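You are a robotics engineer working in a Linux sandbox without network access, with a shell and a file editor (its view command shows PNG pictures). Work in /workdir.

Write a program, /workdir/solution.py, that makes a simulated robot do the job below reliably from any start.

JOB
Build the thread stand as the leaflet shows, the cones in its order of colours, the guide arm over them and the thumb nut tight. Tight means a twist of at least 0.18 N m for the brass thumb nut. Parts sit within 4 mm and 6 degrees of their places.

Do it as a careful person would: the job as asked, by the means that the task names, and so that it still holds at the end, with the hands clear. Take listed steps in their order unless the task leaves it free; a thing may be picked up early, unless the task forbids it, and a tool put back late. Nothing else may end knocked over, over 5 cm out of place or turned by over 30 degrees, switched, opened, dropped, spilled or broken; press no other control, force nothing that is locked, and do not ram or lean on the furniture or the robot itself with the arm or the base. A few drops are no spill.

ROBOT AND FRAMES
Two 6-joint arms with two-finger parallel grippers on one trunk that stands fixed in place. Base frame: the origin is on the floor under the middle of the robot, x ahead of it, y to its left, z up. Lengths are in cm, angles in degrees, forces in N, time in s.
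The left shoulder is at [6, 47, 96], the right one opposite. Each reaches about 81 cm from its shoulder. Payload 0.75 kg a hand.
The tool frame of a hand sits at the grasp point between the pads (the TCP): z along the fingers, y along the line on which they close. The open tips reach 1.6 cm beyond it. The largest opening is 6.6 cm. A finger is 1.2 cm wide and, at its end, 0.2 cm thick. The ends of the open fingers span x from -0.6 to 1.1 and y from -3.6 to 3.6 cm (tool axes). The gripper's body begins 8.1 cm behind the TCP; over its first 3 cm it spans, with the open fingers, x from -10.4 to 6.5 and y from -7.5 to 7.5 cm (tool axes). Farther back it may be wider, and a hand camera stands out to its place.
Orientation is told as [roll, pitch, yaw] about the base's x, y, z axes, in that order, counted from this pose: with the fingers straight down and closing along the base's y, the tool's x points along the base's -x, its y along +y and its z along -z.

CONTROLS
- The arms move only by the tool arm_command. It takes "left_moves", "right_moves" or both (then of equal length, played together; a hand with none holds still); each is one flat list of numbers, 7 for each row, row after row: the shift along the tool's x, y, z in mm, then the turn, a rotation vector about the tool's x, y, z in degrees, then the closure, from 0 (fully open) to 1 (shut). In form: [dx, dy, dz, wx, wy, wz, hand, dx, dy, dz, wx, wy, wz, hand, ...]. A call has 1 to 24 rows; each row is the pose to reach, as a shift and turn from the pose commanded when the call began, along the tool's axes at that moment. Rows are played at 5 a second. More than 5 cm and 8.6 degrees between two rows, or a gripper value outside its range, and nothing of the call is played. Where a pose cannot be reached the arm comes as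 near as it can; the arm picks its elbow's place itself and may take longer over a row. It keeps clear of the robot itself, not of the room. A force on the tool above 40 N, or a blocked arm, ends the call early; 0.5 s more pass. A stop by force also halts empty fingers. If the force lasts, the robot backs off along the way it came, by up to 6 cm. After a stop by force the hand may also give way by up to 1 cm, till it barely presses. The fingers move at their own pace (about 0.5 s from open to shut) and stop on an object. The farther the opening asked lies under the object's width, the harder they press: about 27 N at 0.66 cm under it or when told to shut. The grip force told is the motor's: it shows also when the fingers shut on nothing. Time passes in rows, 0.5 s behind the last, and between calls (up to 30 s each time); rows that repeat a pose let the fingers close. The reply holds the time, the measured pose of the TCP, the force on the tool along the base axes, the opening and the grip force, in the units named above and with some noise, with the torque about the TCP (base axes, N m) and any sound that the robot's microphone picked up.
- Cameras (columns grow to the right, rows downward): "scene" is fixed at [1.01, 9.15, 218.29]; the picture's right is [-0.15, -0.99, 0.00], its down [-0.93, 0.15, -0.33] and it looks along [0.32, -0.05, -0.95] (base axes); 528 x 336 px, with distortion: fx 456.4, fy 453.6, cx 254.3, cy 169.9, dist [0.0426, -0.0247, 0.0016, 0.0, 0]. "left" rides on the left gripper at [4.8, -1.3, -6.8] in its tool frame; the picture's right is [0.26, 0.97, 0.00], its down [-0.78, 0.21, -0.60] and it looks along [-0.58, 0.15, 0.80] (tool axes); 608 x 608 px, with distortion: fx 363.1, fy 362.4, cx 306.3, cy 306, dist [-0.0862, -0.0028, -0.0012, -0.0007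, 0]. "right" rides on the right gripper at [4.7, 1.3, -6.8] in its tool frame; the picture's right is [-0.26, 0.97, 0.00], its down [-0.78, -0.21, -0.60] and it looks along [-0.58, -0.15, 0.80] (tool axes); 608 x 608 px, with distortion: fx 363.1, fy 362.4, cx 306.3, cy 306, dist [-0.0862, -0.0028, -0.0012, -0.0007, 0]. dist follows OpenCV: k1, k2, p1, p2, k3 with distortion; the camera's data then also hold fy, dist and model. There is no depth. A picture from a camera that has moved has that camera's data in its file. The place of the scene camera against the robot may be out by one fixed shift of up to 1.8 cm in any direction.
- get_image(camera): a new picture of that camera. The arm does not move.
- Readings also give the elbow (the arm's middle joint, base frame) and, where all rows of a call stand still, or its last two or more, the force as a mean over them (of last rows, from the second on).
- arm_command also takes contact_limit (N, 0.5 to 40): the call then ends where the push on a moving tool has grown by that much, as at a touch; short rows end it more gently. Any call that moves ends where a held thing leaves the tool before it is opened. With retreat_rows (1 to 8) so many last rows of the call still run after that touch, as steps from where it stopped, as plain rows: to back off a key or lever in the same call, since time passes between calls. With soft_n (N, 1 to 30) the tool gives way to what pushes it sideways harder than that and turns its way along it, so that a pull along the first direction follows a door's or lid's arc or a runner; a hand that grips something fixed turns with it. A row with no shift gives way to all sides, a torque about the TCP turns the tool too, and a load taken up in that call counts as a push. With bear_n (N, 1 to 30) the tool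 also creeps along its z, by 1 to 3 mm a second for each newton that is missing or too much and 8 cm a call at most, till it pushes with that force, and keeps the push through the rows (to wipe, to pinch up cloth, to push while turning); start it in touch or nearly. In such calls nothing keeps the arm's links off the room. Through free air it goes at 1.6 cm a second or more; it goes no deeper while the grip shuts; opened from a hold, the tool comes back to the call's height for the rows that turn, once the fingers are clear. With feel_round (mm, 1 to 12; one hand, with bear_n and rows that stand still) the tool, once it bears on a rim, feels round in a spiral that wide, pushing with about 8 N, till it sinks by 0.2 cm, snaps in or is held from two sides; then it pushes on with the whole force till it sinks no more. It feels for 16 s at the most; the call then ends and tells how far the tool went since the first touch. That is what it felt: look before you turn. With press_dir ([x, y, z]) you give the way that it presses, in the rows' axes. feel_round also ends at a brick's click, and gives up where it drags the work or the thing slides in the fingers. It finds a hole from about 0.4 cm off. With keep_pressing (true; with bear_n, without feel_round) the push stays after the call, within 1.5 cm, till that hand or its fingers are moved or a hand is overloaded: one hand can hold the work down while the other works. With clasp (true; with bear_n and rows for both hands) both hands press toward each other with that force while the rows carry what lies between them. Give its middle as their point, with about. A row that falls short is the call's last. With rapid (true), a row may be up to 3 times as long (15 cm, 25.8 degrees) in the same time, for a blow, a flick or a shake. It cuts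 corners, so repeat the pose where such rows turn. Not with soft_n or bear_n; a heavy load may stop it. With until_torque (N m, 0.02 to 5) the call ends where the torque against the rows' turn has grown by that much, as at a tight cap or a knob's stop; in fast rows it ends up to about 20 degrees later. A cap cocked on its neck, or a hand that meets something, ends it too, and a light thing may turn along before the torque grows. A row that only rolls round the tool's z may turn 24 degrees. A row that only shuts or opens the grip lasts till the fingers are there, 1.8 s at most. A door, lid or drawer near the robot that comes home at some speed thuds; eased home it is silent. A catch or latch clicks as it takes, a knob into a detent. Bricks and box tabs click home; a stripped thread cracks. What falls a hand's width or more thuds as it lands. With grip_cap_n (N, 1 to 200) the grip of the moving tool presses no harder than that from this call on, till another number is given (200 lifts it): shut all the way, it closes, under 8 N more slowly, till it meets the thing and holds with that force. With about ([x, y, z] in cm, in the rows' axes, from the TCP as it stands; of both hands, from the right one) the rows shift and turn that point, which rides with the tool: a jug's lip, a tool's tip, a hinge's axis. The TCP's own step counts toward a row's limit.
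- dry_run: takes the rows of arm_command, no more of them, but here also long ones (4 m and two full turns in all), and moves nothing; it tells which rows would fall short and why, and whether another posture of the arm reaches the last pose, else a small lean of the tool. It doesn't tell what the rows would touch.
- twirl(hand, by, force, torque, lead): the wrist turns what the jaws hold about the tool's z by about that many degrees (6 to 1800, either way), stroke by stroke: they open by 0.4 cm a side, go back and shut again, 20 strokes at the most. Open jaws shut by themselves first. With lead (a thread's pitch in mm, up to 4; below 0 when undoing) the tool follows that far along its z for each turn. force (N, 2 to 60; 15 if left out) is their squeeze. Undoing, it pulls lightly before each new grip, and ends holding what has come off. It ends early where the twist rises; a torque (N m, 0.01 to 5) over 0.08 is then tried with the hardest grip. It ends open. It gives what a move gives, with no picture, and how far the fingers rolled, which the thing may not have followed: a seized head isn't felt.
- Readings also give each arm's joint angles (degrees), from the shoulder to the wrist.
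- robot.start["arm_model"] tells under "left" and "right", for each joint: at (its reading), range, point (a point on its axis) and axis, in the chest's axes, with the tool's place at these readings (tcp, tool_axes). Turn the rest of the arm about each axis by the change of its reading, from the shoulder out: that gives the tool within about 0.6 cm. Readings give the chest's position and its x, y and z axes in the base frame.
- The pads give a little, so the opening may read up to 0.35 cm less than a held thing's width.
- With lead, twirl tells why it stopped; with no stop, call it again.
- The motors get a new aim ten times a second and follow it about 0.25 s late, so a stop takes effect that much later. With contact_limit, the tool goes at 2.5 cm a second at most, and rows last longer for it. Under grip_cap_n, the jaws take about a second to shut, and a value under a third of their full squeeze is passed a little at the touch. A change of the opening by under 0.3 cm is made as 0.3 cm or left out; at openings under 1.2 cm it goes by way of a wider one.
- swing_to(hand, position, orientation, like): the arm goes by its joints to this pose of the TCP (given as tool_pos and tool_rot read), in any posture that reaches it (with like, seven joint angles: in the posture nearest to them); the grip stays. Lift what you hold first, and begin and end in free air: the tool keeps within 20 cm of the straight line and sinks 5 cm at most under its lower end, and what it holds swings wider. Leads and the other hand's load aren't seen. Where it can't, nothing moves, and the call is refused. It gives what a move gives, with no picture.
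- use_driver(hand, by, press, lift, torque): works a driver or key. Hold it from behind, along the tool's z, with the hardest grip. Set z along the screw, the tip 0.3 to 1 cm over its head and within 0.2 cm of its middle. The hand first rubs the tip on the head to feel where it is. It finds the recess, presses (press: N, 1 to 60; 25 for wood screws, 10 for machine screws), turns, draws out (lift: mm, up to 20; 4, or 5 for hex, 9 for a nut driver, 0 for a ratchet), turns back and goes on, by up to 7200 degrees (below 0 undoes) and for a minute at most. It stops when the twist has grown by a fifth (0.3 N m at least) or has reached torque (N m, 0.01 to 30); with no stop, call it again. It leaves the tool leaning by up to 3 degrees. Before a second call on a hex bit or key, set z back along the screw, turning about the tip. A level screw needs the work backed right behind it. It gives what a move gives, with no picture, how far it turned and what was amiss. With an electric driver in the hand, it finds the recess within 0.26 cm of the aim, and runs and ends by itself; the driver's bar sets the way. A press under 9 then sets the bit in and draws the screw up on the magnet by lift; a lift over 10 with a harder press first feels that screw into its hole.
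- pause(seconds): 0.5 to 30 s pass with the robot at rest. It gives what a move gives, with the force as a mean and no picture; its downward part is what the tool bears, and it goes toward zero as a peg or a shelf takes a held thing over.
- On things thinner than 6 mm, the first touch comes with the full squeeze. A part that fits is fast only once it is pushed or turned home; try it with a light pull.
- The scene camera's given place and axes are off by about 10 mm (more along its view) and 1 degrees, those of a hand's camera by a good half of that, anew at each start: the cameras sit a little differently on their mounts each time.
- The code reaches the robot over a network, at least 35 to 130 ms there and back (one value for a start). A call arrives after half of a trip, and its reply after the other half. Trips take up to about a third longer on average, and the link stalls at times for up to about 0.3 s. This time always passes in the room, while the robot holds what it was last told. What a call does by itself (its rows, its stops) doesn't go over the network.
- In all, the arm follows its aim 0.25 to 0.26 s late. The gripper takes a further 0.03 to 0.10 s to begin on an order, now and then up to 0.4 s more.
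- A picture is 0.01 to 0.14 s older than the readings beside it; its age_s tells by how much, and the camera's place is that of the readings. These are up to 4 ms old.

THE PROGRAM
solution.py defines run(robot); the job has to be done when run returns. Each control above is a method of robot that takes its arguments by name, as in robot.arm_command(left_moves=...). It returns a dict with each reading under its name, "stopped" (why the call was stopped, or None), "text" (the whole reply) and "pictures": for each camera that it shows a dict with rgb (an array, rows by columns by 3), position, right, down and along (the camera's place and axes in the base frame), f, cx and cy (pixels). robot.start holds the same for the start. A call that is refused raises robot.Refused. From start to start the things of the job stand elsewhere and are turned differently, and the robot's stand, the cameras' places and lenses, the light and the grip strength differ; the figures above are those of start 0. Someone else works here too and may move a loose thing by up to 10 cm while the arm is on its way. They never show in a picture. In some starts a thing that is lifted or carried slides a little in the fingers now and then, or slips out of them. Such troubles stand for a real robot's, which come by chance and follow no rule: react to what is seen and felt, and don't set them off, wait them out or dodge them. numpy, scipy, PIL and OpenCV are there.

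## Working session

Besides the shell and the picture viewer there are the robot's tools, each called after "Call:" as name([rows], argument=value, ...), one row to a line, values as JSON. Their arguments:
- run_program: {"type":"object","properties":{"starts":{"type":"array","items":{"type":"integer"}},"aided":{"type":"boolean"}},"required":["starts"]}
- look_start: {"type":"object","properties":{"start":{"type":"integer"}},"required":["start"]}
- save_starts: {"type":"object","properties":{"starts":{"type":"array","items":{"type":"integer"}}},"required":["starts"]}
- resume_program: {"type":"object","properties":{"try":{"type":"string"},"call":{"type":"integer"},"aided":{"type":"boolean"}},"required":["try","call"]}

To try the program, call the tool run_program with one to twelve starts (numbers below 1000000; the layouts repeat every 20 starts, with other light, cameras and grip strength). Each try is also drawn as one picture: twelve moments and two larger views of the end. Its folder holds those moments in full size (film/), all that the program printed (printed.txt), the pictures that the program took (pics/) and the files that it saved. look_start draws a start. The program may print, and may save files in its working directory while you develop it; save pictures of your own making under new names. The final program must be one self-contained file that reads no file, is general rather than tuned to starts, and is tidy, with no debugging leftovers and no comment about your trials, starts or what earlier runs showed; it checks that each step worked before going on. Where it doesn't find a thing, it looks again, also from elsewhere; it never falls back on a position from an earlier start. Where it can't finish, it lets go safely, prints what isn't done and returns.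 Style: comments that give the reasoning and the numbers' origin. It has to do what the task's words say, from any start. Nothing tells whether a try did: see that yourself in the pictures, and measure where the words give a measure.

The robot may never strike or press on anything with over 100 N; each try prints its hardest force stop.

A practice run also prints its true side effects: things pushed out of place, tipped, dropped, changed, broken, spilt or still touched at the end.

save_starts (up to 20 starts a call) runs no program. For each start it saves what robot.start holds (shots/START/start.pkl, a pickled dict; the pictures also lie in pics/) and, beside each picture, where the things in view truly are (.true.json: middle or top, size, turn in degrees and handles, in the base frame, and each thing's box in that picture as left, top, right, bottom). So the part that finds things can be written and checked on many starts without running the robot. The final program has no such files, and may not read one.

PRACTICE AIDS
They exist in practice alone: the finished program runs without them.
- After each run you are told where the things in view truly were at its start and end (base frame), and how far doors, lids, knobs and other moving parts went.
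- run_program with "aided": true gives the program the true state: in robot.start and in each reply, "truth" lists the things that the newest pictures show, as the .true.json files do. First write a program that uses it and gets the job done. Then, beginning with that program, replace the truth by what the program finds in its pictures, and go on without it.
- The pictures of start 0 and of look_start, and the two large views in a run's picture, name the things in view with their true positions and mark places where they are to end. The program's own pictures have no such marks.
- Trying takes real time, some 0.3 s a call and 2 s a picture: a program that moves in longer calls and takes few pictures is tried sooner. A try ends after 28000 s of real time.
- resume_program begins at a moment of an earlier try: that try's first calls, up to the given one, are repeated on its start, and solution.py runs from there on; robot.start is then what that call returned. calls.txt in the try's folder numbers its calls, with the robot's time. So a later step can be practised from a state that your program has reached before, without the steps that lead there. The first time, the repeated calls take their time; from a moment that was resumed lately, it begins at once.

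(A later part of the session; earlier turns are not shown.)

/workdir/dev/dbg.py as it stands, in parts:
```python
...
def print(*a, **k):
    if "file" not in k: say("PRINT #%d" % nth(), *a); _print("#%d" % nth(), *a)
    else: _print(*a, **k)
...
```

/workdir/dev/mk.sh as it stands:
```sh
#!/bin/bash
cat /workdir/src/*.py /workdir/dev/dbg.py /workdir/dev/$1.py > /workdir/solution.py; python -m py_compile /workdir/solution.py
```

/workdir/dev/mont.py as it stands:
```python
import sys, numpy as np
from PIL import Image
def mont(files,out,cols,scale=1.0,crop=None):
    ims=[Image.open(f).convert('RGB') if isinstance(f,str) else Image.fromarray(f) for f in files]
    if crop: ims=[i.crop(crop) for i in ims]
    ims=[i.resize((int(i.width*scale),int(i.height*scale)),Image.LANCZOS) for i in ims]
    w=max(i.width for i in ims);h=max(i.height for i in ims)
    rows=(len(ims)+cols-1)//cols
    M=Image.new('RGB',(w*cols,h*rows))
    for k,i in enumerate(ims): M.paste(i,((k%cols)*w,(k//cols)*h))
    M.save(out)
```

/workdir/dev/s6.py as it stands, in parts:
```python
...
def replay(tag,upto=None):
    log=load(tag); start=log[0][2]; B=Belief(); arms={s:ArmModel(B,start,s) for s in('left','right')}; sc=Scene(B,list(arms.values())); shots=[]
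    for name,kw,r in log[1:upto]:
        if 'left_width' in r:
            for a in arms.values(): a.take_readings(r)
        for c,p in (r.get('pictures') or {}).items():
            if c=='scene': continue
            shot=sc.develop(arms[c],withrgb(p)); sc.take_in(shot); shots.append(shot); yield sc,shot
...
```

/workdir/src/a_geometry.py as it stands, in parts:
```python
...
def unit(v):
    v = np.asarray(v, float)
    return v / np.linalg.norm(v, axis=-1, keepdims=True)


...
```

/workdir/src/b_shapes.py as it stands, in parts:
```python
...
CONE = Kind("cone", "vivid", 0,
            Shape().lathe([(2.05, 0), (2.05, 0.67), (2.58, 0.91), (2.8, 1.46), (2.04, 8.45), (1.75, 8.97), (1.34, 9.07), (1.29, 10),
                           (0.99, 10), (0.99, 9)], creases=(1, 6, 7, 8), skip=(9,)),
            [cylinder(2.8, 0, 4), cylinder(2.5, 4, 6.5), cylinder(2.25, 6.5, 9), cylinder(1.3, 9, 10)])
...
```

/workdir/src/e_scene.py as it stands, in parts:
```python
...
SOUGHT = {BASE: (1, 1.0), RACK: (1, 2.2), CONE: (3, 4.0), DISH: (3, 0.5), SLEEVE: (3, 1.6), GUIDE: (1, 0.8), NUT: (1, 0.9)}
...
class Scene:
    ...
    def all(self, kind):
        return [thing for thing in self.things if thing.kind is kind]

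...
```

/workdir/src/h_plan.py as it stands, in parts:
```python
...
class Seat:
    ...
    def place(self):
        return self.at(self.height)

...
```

```bash
cd /workdir; cat src/f_arm.py src/g_room.py src/h_plan.py
```

```text
# ---------------------------------------------------------------------------------------------
# Moving an arm. The joints are soft and stick, so commands are worked out joint by joint.
# ---------------------------------------------------------------------------------------------

class Trouble(Exception):
    """A step didn't go as planned; whoever catches it looks again and starts that step anew."""


class Slipped(Trouble):
    pass


OPEN = 6.6  # the largest opening


class Arm(ArmModel):
    def __init__(self, job, side):
        super().__init__(job.belief, job.robot.start, side)
        self.job = job
        self.load, self.load_width, self.grip, self.source = None, 0.0, None, None  # the part in hand, and how it was taken
        self.bias = np.zeros((2, 6))  # what this arm's friction adds to band(), going down and going up
        self.way = np.zeros(6)  # the direction in which each joint last moved
        self.command, self.synced, self.closure = self.q + self.band(self.q, self.way), False, 0.0

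    def band(self, q, way):
        """How far the command has to lead each joint (degrees) to move it `way`: gravity's sag and friction,
        as fitted to the readings of free moves. The shoulder's band alone is over 2 cm wide at the tool."""
        lever = self.kin.levers(q)
        sag = np.array([0, -0.07, -0.12, 0, -0.05, 0]) - np.array([0, 1.19, 0.36, 5.5, 2.5, 0]) * lever
        friction = np.array([0.15, 0.55 + 0.58 * abs(lever[1]), 0.42, 0.22, 0.25, 0.25])
        return sag + way * friction + self.bias[(way > 0).astype(int), np.arange(6)] * np.abs(way)

    def learn(self, before, free):
        """After a free move, what the joints that moved lag their command by is their band."""
        moved = (np.abs(self.q - before) > 0.15) & (np.sign(self.q - before) == self.way)
        miss = np.where(moved, self.command - self.q - self.band(self.q, self.way), 0)
        if not self.synced:
            self.command = self.command - miss
        elif free and abs(self.q[4]) > 8 and np.abs(miss).max() < 1:
            self.bias[(self.way > 0).astype(int), np.arange(6)] += 0.4 * miss

    def play(self, commands, closures=None, **options):
        """Run through joint commands, a row each, and give the reply."""
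        closures = [self.closure] * len(commands) if closures is None else closures
        for first in range(0, len(commands), 24):
            start, rows = self.kin.forward(self.command), []
            for command, closure in list(zip(commands, closures))[first:first + 24]:
                step = inv(start) @ self.kin.forward(command)
                rows += [*step[:3, 3] * 10, *rotvec(step[:3, :3]) / DEG, closure]
            self.closure = closure
            reply = self.job.call("arm_command", **{self.side + "_moves": [float(v) for v in rows]}, **options)
            self.command = command
            if reply["stopped"]:
                self.stopped(reply)
        return reply

    def stopped(self, reply):
        """A call that ends early leaves the command near where the tool is; the next swing sets it anew."""
        self.command, self.synced = self.q + self.band(self.q, self.way), False
        self.check_grip()
        raise Trouble(f"the {self.side} arm was stopped: {reply['stopped']}")

    def check_grip(self):
        if self.load and self.width < self.load_width - min(0.6 * self.load_width, 0.8):
            raise Slipped(f"the {self.load.kind.name} slipped out of the {self.side} hand")

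    def follow(self, poses, free=True, rest=1, **options):
        """Lead the tool through true poses, one a row. A joint that has to turn round first gets a row in
        which only its command crosses the band, so that all joints start together and the path is straight."""
        before, path = self.q, [self.q]
        for T in poses:
            path.append(self.joints_for(T, path[-1]))
            if path[-1] is None or np.abs(path[-1] - path[-2]).max() > 20:
                raise Trouble(f"the {self.side} arm can't follow the path")
        path, commands, command, way = np.array(path), [], self.command.copy(), self.way.copy()
        anchor = path[0].copy()  # where each joint is held by friction
        for k in range(1, len(path)):
            ahead = path[min(k + 2, len(path) - 1)] - anchor
            moving = np.abs(ahead) > 0.025
            turned = moving & (np.sign(ahead) != way)
            way = np.where(moving, np.sign(ahead), way)
            if turned[1]:
                commands.append(np.where(moving, anchor + self.band(anchor, 0.9 * way), command))
            command = np.where(moving, path[k] + self.band(path[k], way), command)
            anchor = np.where(moving, way * np.maximum(way * path[k], way * anchor), anchor)
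            commands.append(command)
        self.way = way
        reply = self.play(commands + commands[-1:] * rest, **options)
        self.learn(before, free)
        return reply

    def line(self, goal, speed=8.0, **options):
        """Go straight to a true pose at `speed` cm a second."""
        start = self.tool
        twist = twist_between(start, goal)
        rows = math.ceil(max(np.linalg.norm(twist[:3]) / (speed / 5), np.linalg.norm(twist[3:]) / (4 * DEG), 1))
        return self.follow([nudged(start, twist * k / rows) for k in range(1, rows + 1)], **options)

    def miss(self, goal, point=(0, 0, 0)):
        """The twist that still parts the tool from a goal, told at a point of the tool's frame."""
        at = pose(None, point)
        return twist_between(self.tool @ at, goal @ at)

    def settle(self, goal, within=0.1, point=(0, 0, 0), speed=8.0, tries=4):
        """Go to a pose, and correct by the readings. Height counts less: it is the loosest and matters least."""
        for _ in range(tries):
            self.line(goal, speed)
            if np.linalg.norm(self.miss(goal, point) * [1, 1, 0.4, 8, 8, 8]) < within:
                return True
        return False

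    def swing_command(self, q, start):
        way = np.where(np.abs(q - start) > 0.05, np.sign(q - start), self.way)
        return q + self.band(q, way), way

    def swing(self, q, splits=3):
        """Go by the joints. A swing that the robot refuses as a whole is asked for in halves."""
        before = self.q
        command, way = self.swing_command(q, before)
        T = self.kin.forward(command)
        try:
            reply = self.job.call("swing_to", hand=self.side, position=T[:3, 3].tolist(), orientation=to_rpy(T[:3, :3]).tolist(),
                                  like=np.insert(command, 2, 0).tolist())
        except self.job.robot.Refused as refusal:
            if not splits:
                raise Trouble(f"the {self.side} arm can't swing there: {refusal}")
            self.swing((before + q) / 2, splits - 1)
            return self.swing(q, splits - 1)
        self.command, self.way, self.synced = command, way, True
        if reply["stopped"]:
            self.stopped(reply)
        self.learn(before, False)

    def set_opening(self, width, **options):
        """The fingers take 0.5 s for their whole way and may start 0.5 s late: three rows and the call's tail."""
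        closure = float(np.clip(1 - width / OPEN, 0, 1))
        if abs(closure - self.closure) > 0.01 or options:
            self.play([self.command] * 3, [closure] * 3, **options)


# ---------------------------------------------------------------------------------------------
# Clearance: the arm as balls (x, y, z, radius), everything else as upright rounded boxes
# ---------------------------------------------------------------------------------------------

def block_balls(x0, x1, y0, y1, z0, z1):
    low, high = np.array([x0, y0, z0]), np.array([x1, y1, z1])
    inset = (high - low).min() / 2
    rows = [np.linspace(a + inset, b - inset, math.ceil((b - a - 2 * inset) / inset - 1e-6) + 1) for a, b in zip(low, high)]
    return [(*centre, 1.2 * inset) for centre in itertools.product(*rows)]


def finger_balls():
    """Rows of balls across the finger, which tapers to an edge 1 cm wide and 0.17 cm thick."""
    balls = []
    for z in (1.5, 1.05, 0.5, -0.15, -0.9, -1.8, -2.8, -4.0, -5.3, -6.8):
        x0, x1, y0, y1 = (np.interp(z, [-8.1, -5.5, 1.65], v) for v in ([-1.9, -2.7, -0.16], [1.9, 2.7, 0.83], [0.3, 0.4, 0], [2.8, 3.1, 0.17]))
        r = (y1 - y0) / 2
        balls += [(x, y0 + r, z, r + 0.03) for x in np.linspace(x0 + 0.8 * r, x1 - 0.8 * r, 4)]
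    return np.array(balls)


FINGER_BALLS = finger_balls()
BODY_BALLS = np.array([ball for block in HAND_BLOCKS for ball in block_balls(*block)])
LINK_RADIUS = 4.2  # of the arm's links with their motors


def hand_balls(tool, width):
    """The balls of the fingers, then those of the hand's body."""
    finger = FINGER_BALLS + [0, width / 2, 0, 0]
    balls = np.vstack([finger, finger * [1, -1, 1, 1], BODY_BALLS])
    return np.c_[apply(tool, balls[:, :3]), balls[:, 3]]


def link_balls(arm, q):
    """The tool's pose, and the balls of the forearm and the upper arm's far half."""
    tool, points, _ = arm.kin.chain(q + arm.errors[arm.ZEROS])
    shoulder, elbow, wrist = apply(arm.mount(), points[[1, 2, 4]])
    centres = np.vstack([np.linspace(wrist, elbow, 7), np.linspace(elbow, shoulder, 7)[1:4]])
    return arm.mount() @ tool, np.c_[centres, np.full(len(centres), LINK_RADIUS)]


def arm_balls(arm, q, width):
    """A coarse stand-in for a whole arm, for the other one to keep clear of."""
    tool, links = link_balls(arm, q)
    return np.vstack([hand_balls(tool, width)[3::4], hand_balls(tool, width)[2 * len(FINGER_BALLS):], links])


class Room:
    """What an arm has to keep clear of. Gaps are given less the margin that each sort of neighbour needs."""
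    TRUNK = cuboid(-25, 12, -62, 62, -BENCH_HEIGHT, 14)  # the robot's own stand, below the shoulders

    def __init__(self, scene, but=(), balls=None, to_come=()):
        placed = [(thing.kind, thing.place) for thing in scene.things if thing not in but and not thing.holder]
        solids = [(place @ frame, size) for kind, place in [*placed, *to_come] for frame, size in kind.solids]
        solids += scene.unknown_solids() + [self.TRUNK]
        back = np.array([inv(frame) for frame, _ in solids])
        self.turn, self.shift = back[:, :3, :3].reshape(-1, 3), back[:, :3, 3]
        self.size, self.balls = np.array([size for _, size in solids], float), balls

    def distances(self, balls):
        """From each ball to the nearest solid."""
        local = np.abs((balls[:, :3] @ self.turn.T).reshape(len(balls), -1, 3) + self.shift) - self.size[:, :3]
        x, y, z = local[..., 0], local[..., 1], local[..., 2]
        side = np.hypot(np.maximum(x, 0), np.maximum(y, 0)) + np.minimum(np.maximum(x, y), 0) - self.size[:, 3]
        return (np.hypot(np.maximum(side, 0), np.maximum(z, 0)) + np.minimum(np.maximum(side, z), 0)).min(1) - balls[:, 3]

    def gap(self, arm, q, width, load=None, tips_low=False):
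        """The least room left round the arm and its load, given as points in the tool's frame."""
        tool, links = link_balls(arm, q)
        balls = np.vstack([hand_balls(tool, width), links] + ([] if load is None else [np.c_[apply(tool, load), np.full(len(load), 0.2)]]))
        floor = balls[:, 2] - balls[:, 3]
        body = slice(2 * len(FINGER_BALLS), 2 * len(FINGER_BALLS) + len(BODY_BALLS) + len(links))
        gaps = np.minimum(self.distances(balls), np.inf if tips_low else floor)
        # The body is known less well than the fingers, and swings wider for the same error.
        gaps[body] = np.minimum(gaps[body], floor[body]) - 0.4
        gap = gaps.min()
        if self.balls is not None:  # 2.5 cm between the arms keeps the robot's own guard from stepping in
            mine = balls[::2]
            gap = min(gap, (np.linalg.norm(mine[:, None, :3] - self.balls[:, :3], axis=2) - mine[:, 3:] - self.balls[:, 3]).min() - 2.5)
        return gap


def allowed(arm, q):
    """Inside the joints' ranges with room for the bands, and not so stretched that the elbow loses its say."""
    return q is not None and q[2] > 17 and (q > arm.kin.range[:, 0] + 4).all() and (q < arm.kin.range[:, 1] - 4).all()


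def outline_points(thing):
    points = thing.kind.shape.points
    return apply(thing.place, points[::max(len(points) // 90, 1)])


def route(arm, goal, room, rng):
    """Joint waypoints to `goal` with 2 cm to spare (less only near tight ends), or None."""
    load = outline_points(arm.load) if arm.load else None
    start = arm.q

    def gap(q):
        return room.gap(arm, q, arm.width, load)

    ends = [(arm.true_pose(q)[:3, 3], gap(q)) for q in (start, goal)]

    def clear(a, b):
        first = arm.command if a is start else a + arm.band(a, np.sign(a - start))
        last, way = arm.swing_command(b, a)
        steps = math.ceil(np.abs((b - a) * [1, 1, 0.8, 0.3, 0.35, 0.2]).max() / 1.5) + 1
        for s in sorted(np.arange(1, steps) / steps, key=lambda s: abs(s - 0.5)):
            # Friction holds a joint until its command has crossed the band.
            q = first + s * (last - first) - (last - b)
            q = np.where((q - a) * way > 0, q, a)
            here = arm.true_pose(q)[:3, 3]
            if gap(q) < min([2.0] + [0.75 * end_gap + 0.25 * np.linalg.norm(here - end) - 0.05 for end, end_gap in ends]):
                return False
        return True

    def lifted(q, height):
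        T = arm.true_pose(q)
        for back in (0, 4, 8, 14):
            via = arm.joints_for(pose(T[:3, :3], T[:3, 3] + UP * height - back * unit((T[:3, 3] - arm.kin.shoulder) * [1, 1, 0])), q)
            if allowed(arm, via):
                return via
        return q

    options = [[]] + [[lifted((start + goal) / 2, h)] for h in (5, 10, 16)]
    for a, b in sorted(itertools.product((0, 4, 9, 16, 24), repeat=2), key=sum)[1:]:
        options.append([lifted(q, h) for q, h in ((start, a), (goal, b)) if h])
    for _ in range(60):
        middle = (start + goal) / 2 + rng.normal([0, -15, 5, 0, 0, 0], [18, 12, 18, 10, 15, 10])
        if allowed(arm, middle):
            options.append([lifted(start, rng.uniform(2, 14)), middle, lifted(goal, rng.uniform(2, 14))])
    for vias in options:
        path = [start] + vias + [goal]
        if all(gap(via) > 0.5 for via in vias) and all(clear(a, b) for a, b in zip(path, path[1:])):
            return path[1:]
    return None


# ---------------------------------------------------------------------------------------------
# Planning: which arm takes a part, by what grip, with what tilt and heading
# ---------------------------------------------------------------------------------------------

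PAD = np.array([0.33, 0.0, 1.0])  # middle of the pads' ends in the tool's frame, 0.65 cm behind the tips
SLACK = 1.5  # how much wider than a part the fingers open round it


class Grip:
    """The pads' place on a part, its width there, and the hand's heading against the part (None: any)."""

    def __init__(self, point, width, facing=None, cost=0.0):
        self.point, self.width, self.facing, self.cost = np.array(point, float), width, facing, cost

    def tool(self, place, heading, tilt):
        R = grip_axes(heading, tilt)
        return pose(R, apply(place, self.point) - R @ PAD)


# The finger tips stay 0.3 cm above whatever lies under them. Tall parts are taken near the top, from
# where they hang straight; the guide arm as near to its hub and to its weight's middle as reach allows.
GRIPS = {
    SPINDLE: [Grip((0, 0, 8.2), 0.8)],
    DISH: [Grip((0, 0, 1.35), 2.0)],
    SLEEVE: [Grip((0, 0, 2.1), 2.95)],
    CONE: [Grip((0, 0, 7.4), 4.4)],
    NUT: [Grip((0, 0, 1.1), 2.74)],
    MAST: [Grip((0, 0, 17.6), 1.2, 0), Grip((0, 0, 20.1), 0.78, 0, 0.5)] + [Grip((0, 0, 21.5), 0.58, f, 2.0) for f in (30, 45, 60)],
    GUIDE: [Grip((-3.3, 0, 1.05), 1.2, f) for f in (0, 180)] + [Grip((0, 0, 1.2), 2.4, f, 0.3) for f in (0, 180)]
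    + [Grip((-SOCKET_X, y, 1.05), 1.4, f, 0.5 + 0.15 * abs(y)) for y in (-5, -2.2, 2.2, 5) for f in (90, -90)],
}
TILTS = (0, 10, 20, 28, 36, 43, 50, 56, 64, 72)


class Seat:
    """Where a part is to go: `height` up the axis of a frame on its parent (of the room, without one).
    At each of the `entries`, the highest first, its foot has to find a hole or a peg."""

    def __init__(self, parent, frame, height, *entries):
        self.parent, self.frame, self.height, self.entries = parent, frame, height, entries
        self.entry = max(entries, default=height)

    def at(self, height):
        return (self.parent.world if self.parent else np.eye(4)) @ self.frame @ pose(None, UP * height)

    @property
    def place(self):
        return self.at(self.height)

    def linked(self):
        return self.parent.frame(self.frame @ pose(None, UP * self.height))


class Stance:
    """A way to come straight down on a place with a grip."""

    def __init__(self, arm, grip, heading, tilt, joints, cost):
        self.arm, self.grip, self.heading, self.tilt, self.joints, self.cost = arm, grip, heading, tilt, joints, cost


def stance(arm, room, grip, place, heading, tilt, rise):
    """Judge one way to stand over a place, from the grip itself up to `rise`; None if it won't do."""
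    tool, joints = grip.tool(place, heading, tilt), []
    for height in np.linspace(0, rise, math.ceil(rise / 3) + 1):
        joints.append(arm.joints_for(raised(tool, height), joints[-1] if joints else None))
        if not allowed(arm, joints[-1]):
            return None
    joints = np.array(joints)
    straight, stretch = np.abs(joints[:, 4]).min(), joints[:, 2].min()
    # With the wrist nearly straight, two of its joints would have to whirl to keep the tool's axes.
    if straight < 9 or np.abs(np.diff(joints, axis=0)).max() > 22:
        return None
    gap = np.inf
    for q in joints:
        gap = min(gap, room.gap(arm, q, grip.width + SLACK, tips_low=True))
        if gap < 0.15:
            return None
    cost = (tilt / 45) ** 2 + 3 * max(1.3 - gap, 0) ** 2 + max(30 - stretch, 0) / 12 + max(20 - straight, 0) / 12
    return Stance(arm, grip, heading, tilt, joints, cost + np.abs(joints[0, [3, 5]]).sum() / 250)


def best_stance(arm, room, kind, grip, place, tilt, rise):
    if grip.facing is None:
        headings = bearing(place[:3, 3] - arm.kin.shoulder) + np.arange(-100, 101, 12.5)
    else:
        headings = bearing(place[:3, 0]) + grip.facing + np.arange(0, 360, kind.symmetry)
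    options = (stance(arm, room, grip, place, heading, tilt, rise) for heading in headings)
    return min(filter(None, options), key=lambda option: option.cost, default=None)


def stances(arms, room, kind, place, seat=None):
    """The best stance over a place for each arm, grip and tilt that has one."""
    found = {}
    for arm, grip, tilt in itertools.product(arms, GRIPS[kind], TILTS):
        found[arm, grip, tilt] = best_stance(arm, room, kind, grip, place, tilt, max(hover(kind, grip), clearing(seat)))
    return {key: option for key, option in found.items() if option}


def best_carry(taking, giving):
    """The cheapest pair of stances that share arm, grip and tilt, so that the part stays upright."""
    pairs = [(taking[key].cost + giving[key].cost + key[1].cost, taking[key], giving[key]) for key in taking if key in giving]
    return min(pairs, key=lambda pair: pair[0], default=(np.inf, None, None))


def hover(kind, grip):
    """How far above its grip the hand waits, with the finger tips 2.8 cm over the part."""
    return kind.height - grip.point[2] + 3.5


def clearing(seat):
    """How far a part has to rise to be 2 cm clear of its seat."""
    return 2 + (seat.entry - seat.height if seat else 0)


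def sweep(arm, room, grip, place, tilt):
    """The headings, highest first, through which a tilted hand can swing round an upright axis."""
    middle = bearing(place[:3, 3] - arm.kin.shoulder)

    def within_reach(heading):
        joints = [arm.joints_for(raised(grip.tool(place, heading, tilt), height)) for height in (0, 1)]
        return all(allowed(arm, q) and q[2] > 24 and abs(q[4]) > 14 and room.gap(arm, q, grip.width + SLACK) > 1 for q in joints)

    sides = [list(itertools.takewhile(within_reach, middle + way * np.arange(0, 70, 3.5))) for way in (1, -1)]
    return np.array(sides[0][:0:-1] + sides[1])
```

```bash
cd /workdir; cat dev/dbg.py dev/s6.py dev/ov.py; ls runs
```

```text
import pickle, time, traceback, os
np.set_printoptions(precision=2, suppress=True, linewidth=200)
LOG = open("dbg.txt", "w")
def say(*a): print(*a, file=LOG, flush=True)
class Rec:
    def __init__(self, robot):
        self._r = robot; self.start = robot.start; self.Refused = robot.Refused; self.pics = 0
        self.log = [("start", {}, self._strip(robot.start))]
    def _strip(self, r):
        r = dict(r)
        if r.get("pictures"): r["pictures"] = {c: {k: v for k, v in p.items() if k != "rgb"} for c, p in r["pictures"].items()}
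        return r
    def __getattr__(self, name):
        f = getattr(self._r, name)
        def call(**kw):
            try: r = f(**kw)
            except self.Refused as e:
                self.log.append((name, kw, {"refused": str(e)})); say("REFUSED", name, e); raise
            self.log.append((name, kw, self._strip(r)))
            if r.get("stopped"): say("STOPPED", r["stopped"])
            snd = [l for l in r.get("text", "").splitlines() if "sound" in l.lower() or "heard" in l.lower()]
            if snd: say("SOUND", snd)
            return r
        return call
REC = [None]
BASE_CALL = [0]
def nth(): return sum("refused" not in l[2] for l in REC[0].log) - 1 + BASE_CALL[0]
def wrap(cls, name, before=None, after=None):
    f = getattr(cls, name)
    def g(self, *a, **k):
        if before: before(self, *a, **k)
        try: r = f(self, *a, **k)
        except Trouble as e:
            if not getattr(e, "told", 0): e.told = 1; say("TROUBLE in", name, nth(), type(e).__name__, e)
            raise
        if after: after(self, r, *a, **k)
        return r
    setattr(cls, name, g)
def tag(t): return t if isinstance(t, str) else t.kind.name[:4] + str(t.slot.start // 6 - 8)
def dbg_overlay(shot):
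    im = shot.view.rgb.astype(np.uint8)
    for t, f in shot.fits.items():
        if not hasattr(f, "edges"): continue
        ok = t in shot.seen or t == "fingers"
        for p, s in list(zip(f.edges.motion(f.place)[0], f.edges.support))[::2]:
            cv2.circle(im, tuple(np.round(p * 8).astype(int)), 5, ((0, 255, 0) if s > .4 else (255, 0, 0)) if ok else (0, 120, 255), -1, cv2.LINE_AA, 3)
    return np.ascontiguousarray(im[::-1, ::-1, ::-1])
SHOTS = [0]
def after_take_in(sc, r, shot):
    SHOTS[0] += 1; cv2.imwrite("o%03d.jpg" % SHOTS[0], dbg_overlay(shot), [cv2.IMWRITE_JPEG_QUALITY, 88])
    say("    o%d %s" % (SHOTS[0], shot.arm.side[0]), " ".join("%s%s %.2f/%.2f/%.0f/%.1f" % ("+" if t in shot.seen else "-", tag(t), f.support, f.contrast, f.blur, getattr(f, "surprise", 9))
        for t, f in shot.fits.items() if t != "fingers" and f.in_view and t in sc.things and (t.holder or t in shot.missed or (t in shot.seen and f.surprise > 3.5))))
wrap(Scene, "take_in", after=after_take_in)
def state(arm):
    r = [l[2] for l in REC[0].log[-4:] if "clock" in l[2] and arm.side + "_width" in l[2]]
    r = r[-1] if r else None
    return "" if r is None else "t%.0f F%s M%s w%.2f g%.0f" % (r["clock"], r[arm.side + "_wrist_force"], r[arm.side + "_torque"], r[arm.side + "_width"], r[arm.side + "_grasp_force"])
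def after_line(arm, r, goal, *a, **k):
    m = arm.miss(goal, arm.load.place[:3, 3] if arm.load else PAD); say("   #%d line %s z%.1f miss" % (nth(), arm.side[0], goal[2, 3]), m[:3], m[3:] / DEG, state(arm))
wrap(Arm, "line", after=after_line)
wrap(Arm, "swing", after=lambda arm, r, q, *a: say("   #%d swing %s" % (nth(), arm.side[0]), np.round(q), "miss", arm.q - q))
wrap(Arm, "set_opening", after=lambda arm, r, w, **k: say("   #%d open %s %.1f" % (nth(), arm.side[0], w), state(arm)))
def after_check(job, r, arm, *a, **k):
    t = arm.load; ax = t.place[:3, 2]
    say("   held", apply(t.place, arm.grip.point), "pitch %.1f roll %.1f" % (math.degrees(math.atan2(-ax[0], -ax[2])), math.degrees(math.asin(ax[1]))), "sd", np.sqrt(np.diag(job.belief.cov)[t.slot][:3]))
wrap(Hands, "check_load", after=after_check)
wrap(Hands, "offset", after=lambda job, r, t, s: say("   offset", r[0], "lean %.1f" % r[1], "yaw %.1f" % wrapped(bearing((inv(s.at(0)) @ t.world)[:3, 0]), t.kind.symmetry or 1e-9), "entry %.2f height %.2f" % (s.entry, s.height)))
wrap(Hands, "take", before=lambda job, t, s, *a, **k: say("TAKE #%d" % nth(), tag(t), t.place[:3, 3], s.arm.side, "tilt", s.tilt, "heading %.0f" % s.heading, "grip", s.grip.point, "cost %.1f" % s.cost, "cpu %.0f" % time.process_time()))
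wrap(Hands, "put", before=lambda job, seat, s, w, *a, **k: say("PUT #%d" % nth(), seat.place[:3, 3], "heading %.0f" % s.heading, "cost %.1f" % s.cost, "watcher", bool(w)))
for _n in ("enter", "travel"): wrap(Hands, _n)
def _ck(job, kind): job.call("pause", seconds=0.5); checkpoint(kind.name.split()[-1], job); say("HUES", job.scene.leaflet_hues, [unit(c.hue + 1e-9) for c in job.scene.all(CONE)]) if kind is SPINDLE else None
wrap(Job, "install", before=_ck)
def _tg(job): job.call("pause", seconds=0.5); checkpoint("tighten", job)
wrap(Job, "tighten", before=_tg)
wrap(Job, "lose", before=lambda job, t: say("LOSE", tag(t), t.world[:3, 3]))
wrap(Job, "best_relay", after=lambda job, r, t, *a, **k: say("RELAY", tag(t), t.place[:3, 3], "%.1f" % r[0], r[1] and r[1].place[:3, 3]))
wrap(Thing, "move_to", before=lambda t, p, *a: None if t.holder else say("MOVED", tag(t), t.place[:3, 3], p[:3, 3]))
wrap(Arm, "follow", after=lambda arm, r, poses, **k: say("   #%d follow %s" % (nth(), arm.side[0]), state(arm)) if not arm.load and k.get("free") is False and len(poses) > 4 else None)
real_run = run
def main(robot): real_run(robot)
_print = print
def print(*a, **k):
    if "file" not in k: say("PRINT #%d" % nth(), *a); _print("#%d" % nth(), *a)
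    else: _print(*a, **k)
def run(robot):
    REC[0] = Rec(robot)
    try: main(REC[0])
    except Exception as e:
        tb = " < ".join("%s:%d" % (f.name, f.lineno) for f in traceback.extract_tb(e.__traceback__)[::-1] if f.name != "g")
        say("CRASH", repr(e), tb); print("CRASH", repr(e), tb)
    finally:
        pickle.dump(REC[0].log, open("log.pkl", "wb")); say("END calls", nth(), "pics", SHOTS[0], "cpu %.0f" % time.process_time())
class _P(pickle.Pickler):
    def persistent_id(self, o):
        if isinstance(o, Kind): return ("kind", [k for k, v in globals().items() if v is o and k.isupper()][0])
        if isinstance(o, Grip):
            for k, gs in GRIPS.items():
                if o in gs: return ("grip", self.persistent_id(k)[1], gs.index(o))
        if isinstance(o, Rec): return ("robot",)
        if isinstance(o, type) and o.__module__ == __name__: return ("cls", o.__name__)
class _U(pickle.Unpickler):
    def persistent_load(self, p):
        return REC[0] if p[0] == "robot" else GRIPS[globals()[p[1]]][p[2]] if p[0] == "grip" else globals()[p[1]]
def checkpoint(name, *objs):
    with open("ck_%s.pkl" % name, "wb") as f: _P(f).dump(objs)
    say("CHECKPOINT", name, "call", nth())
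def restore(path, call): BASE_CALL[0] = call; return _U(open(path, "rb")).load()
from lib import *
def replay(tag,upto=None):
    log=load(tag); start=log[0][2]; B=Belief(); arms={s:ArmModel(B,start,s) for s in('left','right')}; sc=Scene(B,list(arms.values())); shots=[]
    for name,kw,r in log[1:upto]:
        if 'left_width' in r:
            for a in arms.values(): a.take_readings(r)
        for c,p in (r.get('pictures') or {}).items():
            if c=='scene': continue
            shot=sc.develop(arms[c],withrgb(p)); sc.take_in(shot); shots.append(shot); yield sc,shot
if __name__=='__main__':
    ims=[]
    for tag in sys.argv[1:]:
      for sc,shot in replay(tag,32):
        l=sc.one(LEAFLET)
        if not l: continue
        u,v=np.meshgrid(np.arange(21,-21,-.1),np.arange(30,0,-.1)); P=apply(l.place@LEAFLET_FACE,np.stack([0*u,u,v],-1)); px=shot.pixels(P)
        ok=shot.view.inside(px)*pick(shot.view.free,px)
        print(tag,shot.arm.side,'%.2f'%ok[150:,:210].mean(),end='; ')
        if ok[150:,:210].mean()>.8: ims.append(pick(shot.view.rgb,px).astype(np.uint8))
    mont(ims[:6],'../v/a.png',3)
import sys,glob,cv2,numpy as np,os
from mont import mont
# usage: ov.py run cols scale N[:x0,y0,x1,y1] ...   overlays of a run
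if os.path.exists('/workdir/v/a.png'): os.remove('/workdir/v/a.png')
run=sorted(glob.glob(f'/workdir/runs/{sys.argv[1]}*'))[0]; cols=int(sys.argv[2]); sc=float(sys.argv[3]); ims=[]
for n in sys.argv[4:]:
    crop=None
    if ':' in n: n,c=n.split(':'); crop=[int(x) for x in c.split(',')]
    im=cv2.imread(f'{run}/o{int(n):03d}.jpg')[...,::-1]
    if crop: im=im[crop[1]:crop[3],crop[0]:crop[2]]
    im=cv2.resize(np.ascontiguousarray(im),None,fx=sc,fy=sc,interpolation=cv2.INTER_AREA if sc<1 else cv2.INTER_CUBIC)
    cv2.putText(im,n,(3,14),0,.5,(255,255,0),1); ims.append(im)
mont(ims,'/workdir/v/a.png',cols)
002_start11
003_start9
004_start0
004_start7
004_start9
005_start9
006_start23
006_start26
006_start32
006_start33
006_start35
006_start37
007_start9
008_start9
009_start9
010_start9
011_start9
012_start9
013_start9
014_start9
015_start9
```

```bash
cd /workdir/dev; export OMP_NUM_THREADS=1 OPENBLAS_NUM_THREADS=1; cat > smoke.py <<'E'
from s6 import *
for tag in sys.argv[1:]:
    t=time.time()
    for sc,shot in replay(tag,32): pass
    print(tag,'%.0fs'%(time.time()-t),sc.leaflet_hues, [(c.place[:2,3].round(0),unit(c.hue).round(2)) for c in sc.all(CONE)], {k.name:len(sc.all(k)) for k in SOUGHT})
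E
cat lib.py; timeout 500 python smoke.py 006_start23 006_start26; cat ../src/b_shapes.py
```

```text
import glob,pickle,os,sys,time,json
from PIL import Image
SRC=sorted(glob.glob('/workdir/src/*.py'))
for _f in SRC: exec(compile(open(_f).read(),_f,'exec'))
from mont import mont
np.set_printoptions(precision=2,suppress=True,linewidth=170)
def rundir(tag): return sorted(glob.glob(f'/workdir/runs/{tag}'+('' if 'start' in tag else '*')))[0]
def load(tag):
    d=rundir(tag); log=pickle.load(open(d+'/log.pkl','rb'))
    files=sorted(glob.glob(d+'/pics/*.png'),key=lambda f:int(os.path.basename(f).split('_')[0]))
    files=[f for f in files if not os.path.basename(f).startswith('000')]; k=0
    for c in log[0][2].get('pictures',{}): log[0][2]['pictures'][c]['file']=f'{d}/pics/000_{c}.png'
    for name,kw,r in log[1:]:
        for c,p in (r.get('pictures') or {}).items():
            if k<len(files): p['file']=files[k]
            k+=1
    return log
def withrgb(p):
    p=dict(p); p['rgb']=np.array(Image.open(p['file']).convert('RGB')); return p
def overlay(shot,scale=1,crop=None,extra=()):
    im=cv2.resize(shot.view.rgb.astype(np.uint8),None,fx=scale,fy=scale,interpolation=cv2.INTER_CUBIC)
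    for t,f in shot.fits.items():
        if not hasattr(f,'edges'): continue
        ok=t in shot.seen or t=='fingers'
        for p,s in zip(f.edges.motion(f.place)[0],f.edges.support):
            cv2.circle(im,tuple(np.round(((p+.5)*scale-.5)*8).astype(int)),6,((0,255,0) if s>.4 else (255,0,0)) if ok else (0,120,255),-1,cv2.LINE_AA,3)
    for P,c in extra:
        for p in shot.pixels(P): cv2.circle(im,tuple(np.round(((p+.5)*scale-.5)*8).astype(int)),6,c,-1,cv2.LINE_AA,3)
    im=im[::-1,::-1]
    if crop: im=im[int(crop[1]*scale):int(crop[3]*scale),int(crop[0]*scale):int(crop[2]*scale)]
    return np.ascontiguousarray(im)
NAMES={'spindle':SPINDLE,'cone dish':DISH,'tapered sleeve':SLEEVE,'overlock cone':CONE,'square mast':MAST,'brass thumb nut':NUT,'thread guide arm':GUIDE,'thread stand leaflet':LEAFLET}
def truth_places(truth):
    out=[]
    for t in truth:
        if t['name'] not in NAMES: continue
        k=NAMES[t['name']]; c=np.array(t['centre'][:2]+[t['foot_top_z'][0]-74]); R=np.eye(3)
        if k is GUIDE: R=rz(t['yaw']+90); c=c+R@[2.75,0,0]
        if k is LEAFLET: R=rz(t['yaw']+90); c=c-R@[9.65,0,0]
        out.append((k,pose(R,c)))
        if k is MAST: out+=[(BASE,pose(None,c+[-5.5,34.5,-.6])),(RACK,pose(None,c+[0,7,-.6]))]
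    return out
006_start23 16s [array([ 0.75, -0.65, -0.1 ]), array([-0.81,  0.46,  0.35]), array([ 0.73, -0.04, -0.69])] [(array([41., 31.]), array([ 0.67,  0.07, -0.74])), (array([77., 25.]), array([-0.81,  0.45,  0.36])), (array([54., 37.]), array([ 0.78, -0.6 , -0.18]))] {'base': 1, 'rack': 1, 'cone': 3, 'dish': 3, 'sleeve': 3, 'guide arm': 0, 'thumb nut': 1}
006_start26 17s None [(array([40., 36.]), array([ 0.65,  0.1 , -0.75])), (array([51., 36.]), array([ 0.8 , -0.53, -0.28])), (array([70., 32.]), array([-0.81,  0.45,  0.36]))] {'base': 1, 'rack': 1, 'cone': 3, 'dish': 3, 'sleeve': 3, 'guide arm': 0, 'thumb nut': 1}
# ---------------------------------------------------------------------------------------------
# Shapes: the edges a thing shows from a viewpoint, and the volume by which it hides others
# ---------------------------------------------------------------------------------------------

CIRCLE = np.c_[np.cos(np.arange(32) * math.pi / 16), np.sin(np.arange(32) * math.pi / 16)]


def oblong(x0, x1, y0, y1):
    return np.array([[x1, y0], [x1, y1], [x0, y1], [x0, y0]], float)


SQUARE = oblong(-1, 1, -1, 1)


def ring(outline, z):
    return np.c_[outline, np.full(len(outline), float(z))]


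def rounded(corners, radius, inset=0.0):
    """A convex polygon (anticlockwise) with rounded corners, drawn in by `inset`."""
    corners, out = np.asarray(corners, float), []
    for before, corner, after in zip(np.roll(corners, 1, 0), corners, np.roll(corners, -1, 0)):
        n1, n2 = (unit([d[1], -d[0]]) for d in (corner - before, after - corner))
        centre = corner - radius * (n1 + n2) / (1 + n1 @ n2)
        out += [centre + (radius - inset) * unit(n1 + s * (n2 - n1)) for s in np.linspace(0, 1, 6)]
    return np.array(out)


class Shape:
    """Edge samples with their two faces' normals, and convex pieces for the hiding test."""

    def __init__(self, spacing=0.31):  # cm between samples: 3 to 14 pixels in the hand cameras
        self.spacing, self.pieces = spacing, []
        self.points, self.steps, self.left, self.right = (np.zeros((0, 3)) for _ in range(4))
        self.crease, self.sunk = np.zeros(0, bool), np.zeros(0)

    def loft(self, rings, creases=(), upright_creases=False, skip=()):
        """Join rings that run outward along the bottom, up the outside, inward and down the bore."""
        rings = np.array(rings, float)
        turned = np.roll(rings, -1, 1)
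        normals = np.cross(turned[:-1] - rings[1:], turned[1:] - rings[:-1])
        normals /= np.linalg.norm(normals, axis=2, keepdims=True) + 1e-12
        level = np.broadcast_to(UP, (1,) + rings.shape[1:])
        normals = np.concatenate([-level, normals, level])
        heights = rings[:, :, 2].mean(1)
        for k in range(len(rings)):
            if k not in skip:
                # An edge inside a bore's mouth is in view if the spot straight above it is.
                sunk = heights[:k + 1].max() - heights[k]
                self.add_edges(rings[k], turned[k], normals[k], normals[k + 1], k in creases, sunk)
            if k and heights[k] > heights[k - 1] + 1e-3:
                self.add_edges(rings[k - 1], rings[k], np.roll(normals[k], 1, 0), normals[k], upright_creases, 0.0)
                planes, corners = np.vstack([normals[k], UP, -UP]), np.vstack(rings[k - 1:k + 1])
                self.pieces.append((planes, (corners @ planes.T).max(0), corners))
        self.centre = (self.points.min(0) + self.points.max(0)) / 2
        self.radius = np.linalg.norm(self.points - self.centre, axis=1).max()
        return self

    def lathe(self, profile, at=(0, 0), outline=CIRCLE, **marks):
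        return self.loft([ring(outline * r + at, z) for r, z in profile], **marks)

    def block(self, x0, x1, y0, y1, z0, z1, **marks):
        return self.loft([ring(oblong(x0, x1, y0, y1), z) for z in (z0, z1)], **marks)

    def add_edges(self, a, b, left, right, crease, sunk):
        count = np.ceil(np.linalg.norm(b - a, axis=1) / self.spacing).astype(int)
        i = np.repeat(np.arange(len(a)), count)
        steps = (b - a)[i] / count[i, None]
        number = np.arange(len(i)) - np.repeat(np.cumsum(count) - count, count) + 0.5
        self.points = np.vstack([self.points, a[i] + number[:, None] * steps])
        self.steps = np.vstack([self.steps, steps])
        self.left, self.right = np.vstack([self.left, left[i]]), np.vstack([self.right, right[i]])
        self.crease, self.sunk = np.r_[self.crease, np.full(len(i), crease)], np.r_[self.sunk, np.full(len(i), sunk)]

    def showing(self, eye):
        """The samples that face an eye given in the shape's frame, and which of them are outline."""
        ray = eye - self.points
        left, right = (ray * self.left).sum(1) > 0, (ray * self.right).sum(1) > 0
        index = np.flatnonzero((left != right) | (self.crease & left))
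        return index, (left != right)[index]

    def hides(self, eye, points, margin):
        """Which points lie behind the shape, grown by `margin` (all in the shape's frame)."""
        hidden, rays = np.zeros(len(points), bool), points - eye
        nearest = np.clip(rays @ (self.centre - eye) / (rays * rays).sum(1), 0, 1)[:, None] * rays + eye
        near = np.flatnonzero(np.linalg.norm(nearest - self.centre, axis=1) < self.radius + 0.2 + abs(margin))
        for planes, offsets, _ in self.pieces if len(near) else ():
            gap = offsets + margin - planes @ eye
            if margin < 0:
                gap[-2:] -= 0.9 * margin  # pieces that are stacked must not part
            rate = rays[near] @ planes.T
            t = gap / np.where(np.abs(rate) < 1e-9, 1e-9, rate)
            hidden[near] |= np.where(rate < 0, t, 0).max(1) < np.where(rate >= 0, t, 1).min(1)
        return hidden


def cylinder(radius, z0, z1, x=0.0, y=0.0):
    return pose(None, [x, y, (z0 + z1) / 2]), [0, 0, (z1 - z0) / 2, radius]


def cuboid(x0, x1, y0, y1, z0, z1, frame=np.eye(4)):
    return frame @ pose(None, [(x0 + x1) / 2, (y0 + y1) / 2, (z0 + z1) / 2]), [(x1 - x0) / 2, (y1 - y0) / 2, (z1 - z0) / 2, 0]


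class Kind:
    """A sort of thing: its edges, its colour class, and the solids that the hands keep clear of.

    `symmetry` is the turn about its upright axis after which it looks the same (0: any turn)."""

    def __init__(self, name, paint, symmetry, shape, solids):
        self.name, self.paint, self.symmetry, self.shape, self.solids = name, paint, symmetry, shape, solids
        self.height = shape.points[:, 2].max()


# The kit's sizes, measured by fitting these outlines to close pictures of the parts. Each origin is in
# the middle of the underside, except where told.
PITCH, SOCKET_X, PLATE_TOP, BOSS_TOP, SOCKET_TOP = 9.5, 6.0, 1.0, 3.2, 5.2  # the base's holes end on its plate
RACK_FLOOR, RACK_TOP, RACK_SPINDLES, RACK_MAST = 0.6, 3.6, (7.5, 3.0, -1.5), -7.0
SPINDLE_TOP, MAST_SHOULDER, TENON_TOP, STUD_TOP, HUB_TOP = 9.5, 19.0, 20.75, 21.95, 1.8
DISH_FLOOR, DISH_TOP = 0.25, 1.6
NUT_COLLAR, THREAD = 0.5, 0.1  # the collar slips over the stud before the thread (M6) takes hold
LEAFLET_FACE = pose(rot([0, 30.2 * DEG, 0]), [0, 0, 0.5])  # x into the sheet, z up along it
LEAFLET_WIDTH, LEAFLET_LENGTH = 42.0, 30.0


def base_kind():
    """Origin under the middle boss, x toward the socket."""
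    corners = [(-3.88, 13.92), (-3.88, -13.92), (4.47, -13.92), (8.27, -2.86), (8.27, 2.86), (4.47, 13.92)]
    shape = Shape(0.4).loft([ring(rounded(corners, 1.9, inset), z) for inset, z in ((0, 0), (0, 0.8), (0.06, 0.94), (0.2, 1))])
    solids = [cuboid(-3.9, 5.5, -13.9, 13.9, 0, 1), cuboid(5.5, 8.3, -9, 9, 0, 1), cuboid(4.8, 7.2, -1.2, 1.2, 1, SOCKET_TOP)]
    for y in (-PITCH, 0, PITCH):
        shape.lathe([(1.4, 1), (1.2, BOSS_TOP), (0.54, BOSS_TOP), (0.43, 3.1), (0.43, 2.2)], (0, y), creases=(0, 1, 3), skip=(4,))
        solids.append(cylinder(1.35, 1, BOSS_TOP, 0, y))
    shape.lathe([(1.2, 1), (1.2, SOCKET_TOP), (0.7, SOCKET_TOP), (0.63, 5.1), (0.63, 4.2)], (SOCKET_X, 0), SQUARE,
                creases=(0, 1, 3), upright_creases=True, skip=(4,))
    return Kind("base", "slate", 360, shape, solids)


def guide_kind():
    """Origin under the hub's hole, x pointing away from the cross bar."""
    stem, bar = (-5.3, -1.2, -0.6, 0.6, 0, 1.2), (-6.7, -5.3, -10.7, 10.7, 0, 1.2)
    shape = Shape().lathe([(1.2, 0), (1.2, HUB_TOP), (0.48, HUB_TOP), (0.43, 1.7), (0.43, 0.8)], outline=SQUARE,
                          creases=(1, 3), upright_creases=True, skip=(4,))
    shape.block(*stem, creases=(1,)).block(*bar, creases=(1,), upright_creases=True)
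    for y in (-PITCH, 0, PITCH):
        shape.lathe([(0.49, 1.2), (0.49, 1.25)], (-SOCKET_X, y), CIRCLE[::2], creases=(1,), skip=(0,))
    return Kind("guide arm", "white", 360, shape, [cuboid(-1.2, 1.2, -1.2, 1.2, 0, HUB_TOP), cuboid(*stem), cuboid(*bar)])


def leaflet_kind():
    """Origin at the middle of the lower edge; the sheet leans back along x."""
    edge = oblong(-0.03, 0.03, -LEAFLET_WIDTH / 2, LEAFLET_WIDTH / 2)
    shape = Shape(0.8).loft([ring(edge, 0.5), ring(edge, 0.5) + LEAFLET_FACE[:3, 2] * LEAFLET_LENGTH])
    return Kind("leaflet", "white", 360, shape, [cuboid(-0.2, 0.6, -21.2, 21.2, 0, LEAFLET_LENGTH, LEAFLET_FACE),
                                                 cuboid(0, 19.3, -21, 21, 0, 0.5)])


BASE, GUIDE, LEAFLET = base_kind(), guide_kind(), leaflet_kind()
RACK = Kind("rack", "vivid", 180, Shape(0.4).block(-2.2, 2.2, -10, 10, 0, RACK_TOP, creases=(0, 1), upright_creases=True),
            [cuboid(-2.2, 2.2, -10, 10, 0, RACK_TOP)])
SPINDLE = Kind("spindle", None, 0, Shape(0.2).lathe([(0.3, 0), (0.4, 0.1), (0.4, 9.4), (0.3, SPINDLE_TOP)]),
               [cylinder(0.4, 0, SPINDLE_TOP)])
MAST = Kind("mast", None, 90,
            Shape(0.25).lathe([(0.6, 0), (0.6, MAST_SHOULDER), (0.39, MAST_SHOULDER), (0.39, TENON_TOP)], outline=SQUARE,
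                              creases=(1, 3), upright_creases=True).lathe([(0.29, TENON_TOP), (0.29, STUD_TOP)], skip=(0,)),
            [cuboid(-0.6, 0.6, -0.6, 0.6, 0, MAST_SHOULDER), cylinder(0.45, MAST_SHOULDER, STUD_TOP)])
DISH = Kind("dish", "white", 0,
            Shape().lathe([(3, 0), (3, 0.46), (2.85, 0.46), (2.85, 0.25), (1, 0.25), (1, 1.6), (0.42, 1.6), (0.42, 0.6)],
                          creases=(1, 5, 6), skip=(2, 3, 4, 7)),
            [cylinder(3, 0, 0.35), cylinder(1, 0, 1.6)])
SLEEVE = Kind("sleeve", "black", 0,
              Shape(0.25).lathe([(1.54, 0), (1.64, 0.15), (1.37, 2.96), (1.22, 3.18), (0.44, 3.18), (0.44, 2.2)], creases=(4,), skip=(5,)),
              [cylinder(1.6, 0, 3.2)])
CONE = Kind("cone", "vivid", 0,
            Shape().lathe([(2.05, 0), (2.05, 0.67), (2.58, 0.91), (2.8, 1.46), (2.04, 8.45), (1.75, 8.97), (1.34, 9.07), (1.29, 10),
                           (0.99, 10), (0.99, 9)], creases=(1, 6, 7, 8), skip=(9,)),
            [cylinder(2.8, 0, 4), cylinder(2.5, 4, 6.5), cylinder(2.25, 6.5, 9), cylinder(1.3, 9, 10)])
NUT = Kind("thumb nut", "vivid", 0,
           Shape().lathe([(0.7, 0), (0.7, 0.45), (1.22, 0.45), (1.37, 0.58), (1.37, 1.18), (1.22, 1.42), (0.31, 1.42), (0.31, 0.4)],
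                         creases=(6,), skip=(7,)),
           [cylinder(1.4, 0, 1.42)])


def finger_shape(side):
    """A finger in the tool's frame, y counted from its pad: a wedge that bulges behind its middle."""
    rings = [[(1.9, 0.3, -8.1), (1.9, 2.8, -8.1), (-1.9, 2.8, -8.1), (-1.9, 0.3, -8.1)],
             [(2.7, 0.35, -5.5), (2.5, 2.9, -5.5), (-2.7, 2.9, -5.5), (-2.7, 0.6, -5.5)],
             [(2.1, 0.3, -4), (1.97, 2.61, -4), (-2.17, 2.61, -4), (-2.17, 0.55, -4)],
             [(0.83, 0, 1.66), (0.83, 0.17, 1.66), (-0.16, 0.17, 1.63), (-0.16, 0, 1.63)]]
    rings = (np.array(rings) * [1, side, 1])[:, ::side]
    return Shape().loft(rings[2:], skip=(0,)), Shape().loft(rings)


FINGER_TIPS, FINGERS = zip(finger_shape(1), finger_shape(-1))
# The rest of the hand as blocks in the tool's frame: rail, hand camera, the block opposite it, and wrist.
HAND_BLOCKS = [(-2.8, 2.8, -7.5, 7.5, -11, -8.1), (4, 6.6, -2.9, 2.9, -9.2, -6.4), (-10.5, -3, -2.7, 2.7, -14.6, -9.4),
               (-3.2, 3.2, -3.2, 3.2, -23, -11)]
HAND = Shape(2.0)
for hand_block in HAND_BLOCKS:
    HAND.block(*hand_block)
```

```bash
cd /workdir/dev; ./mk.sh m0
```

```text
(no output)
```

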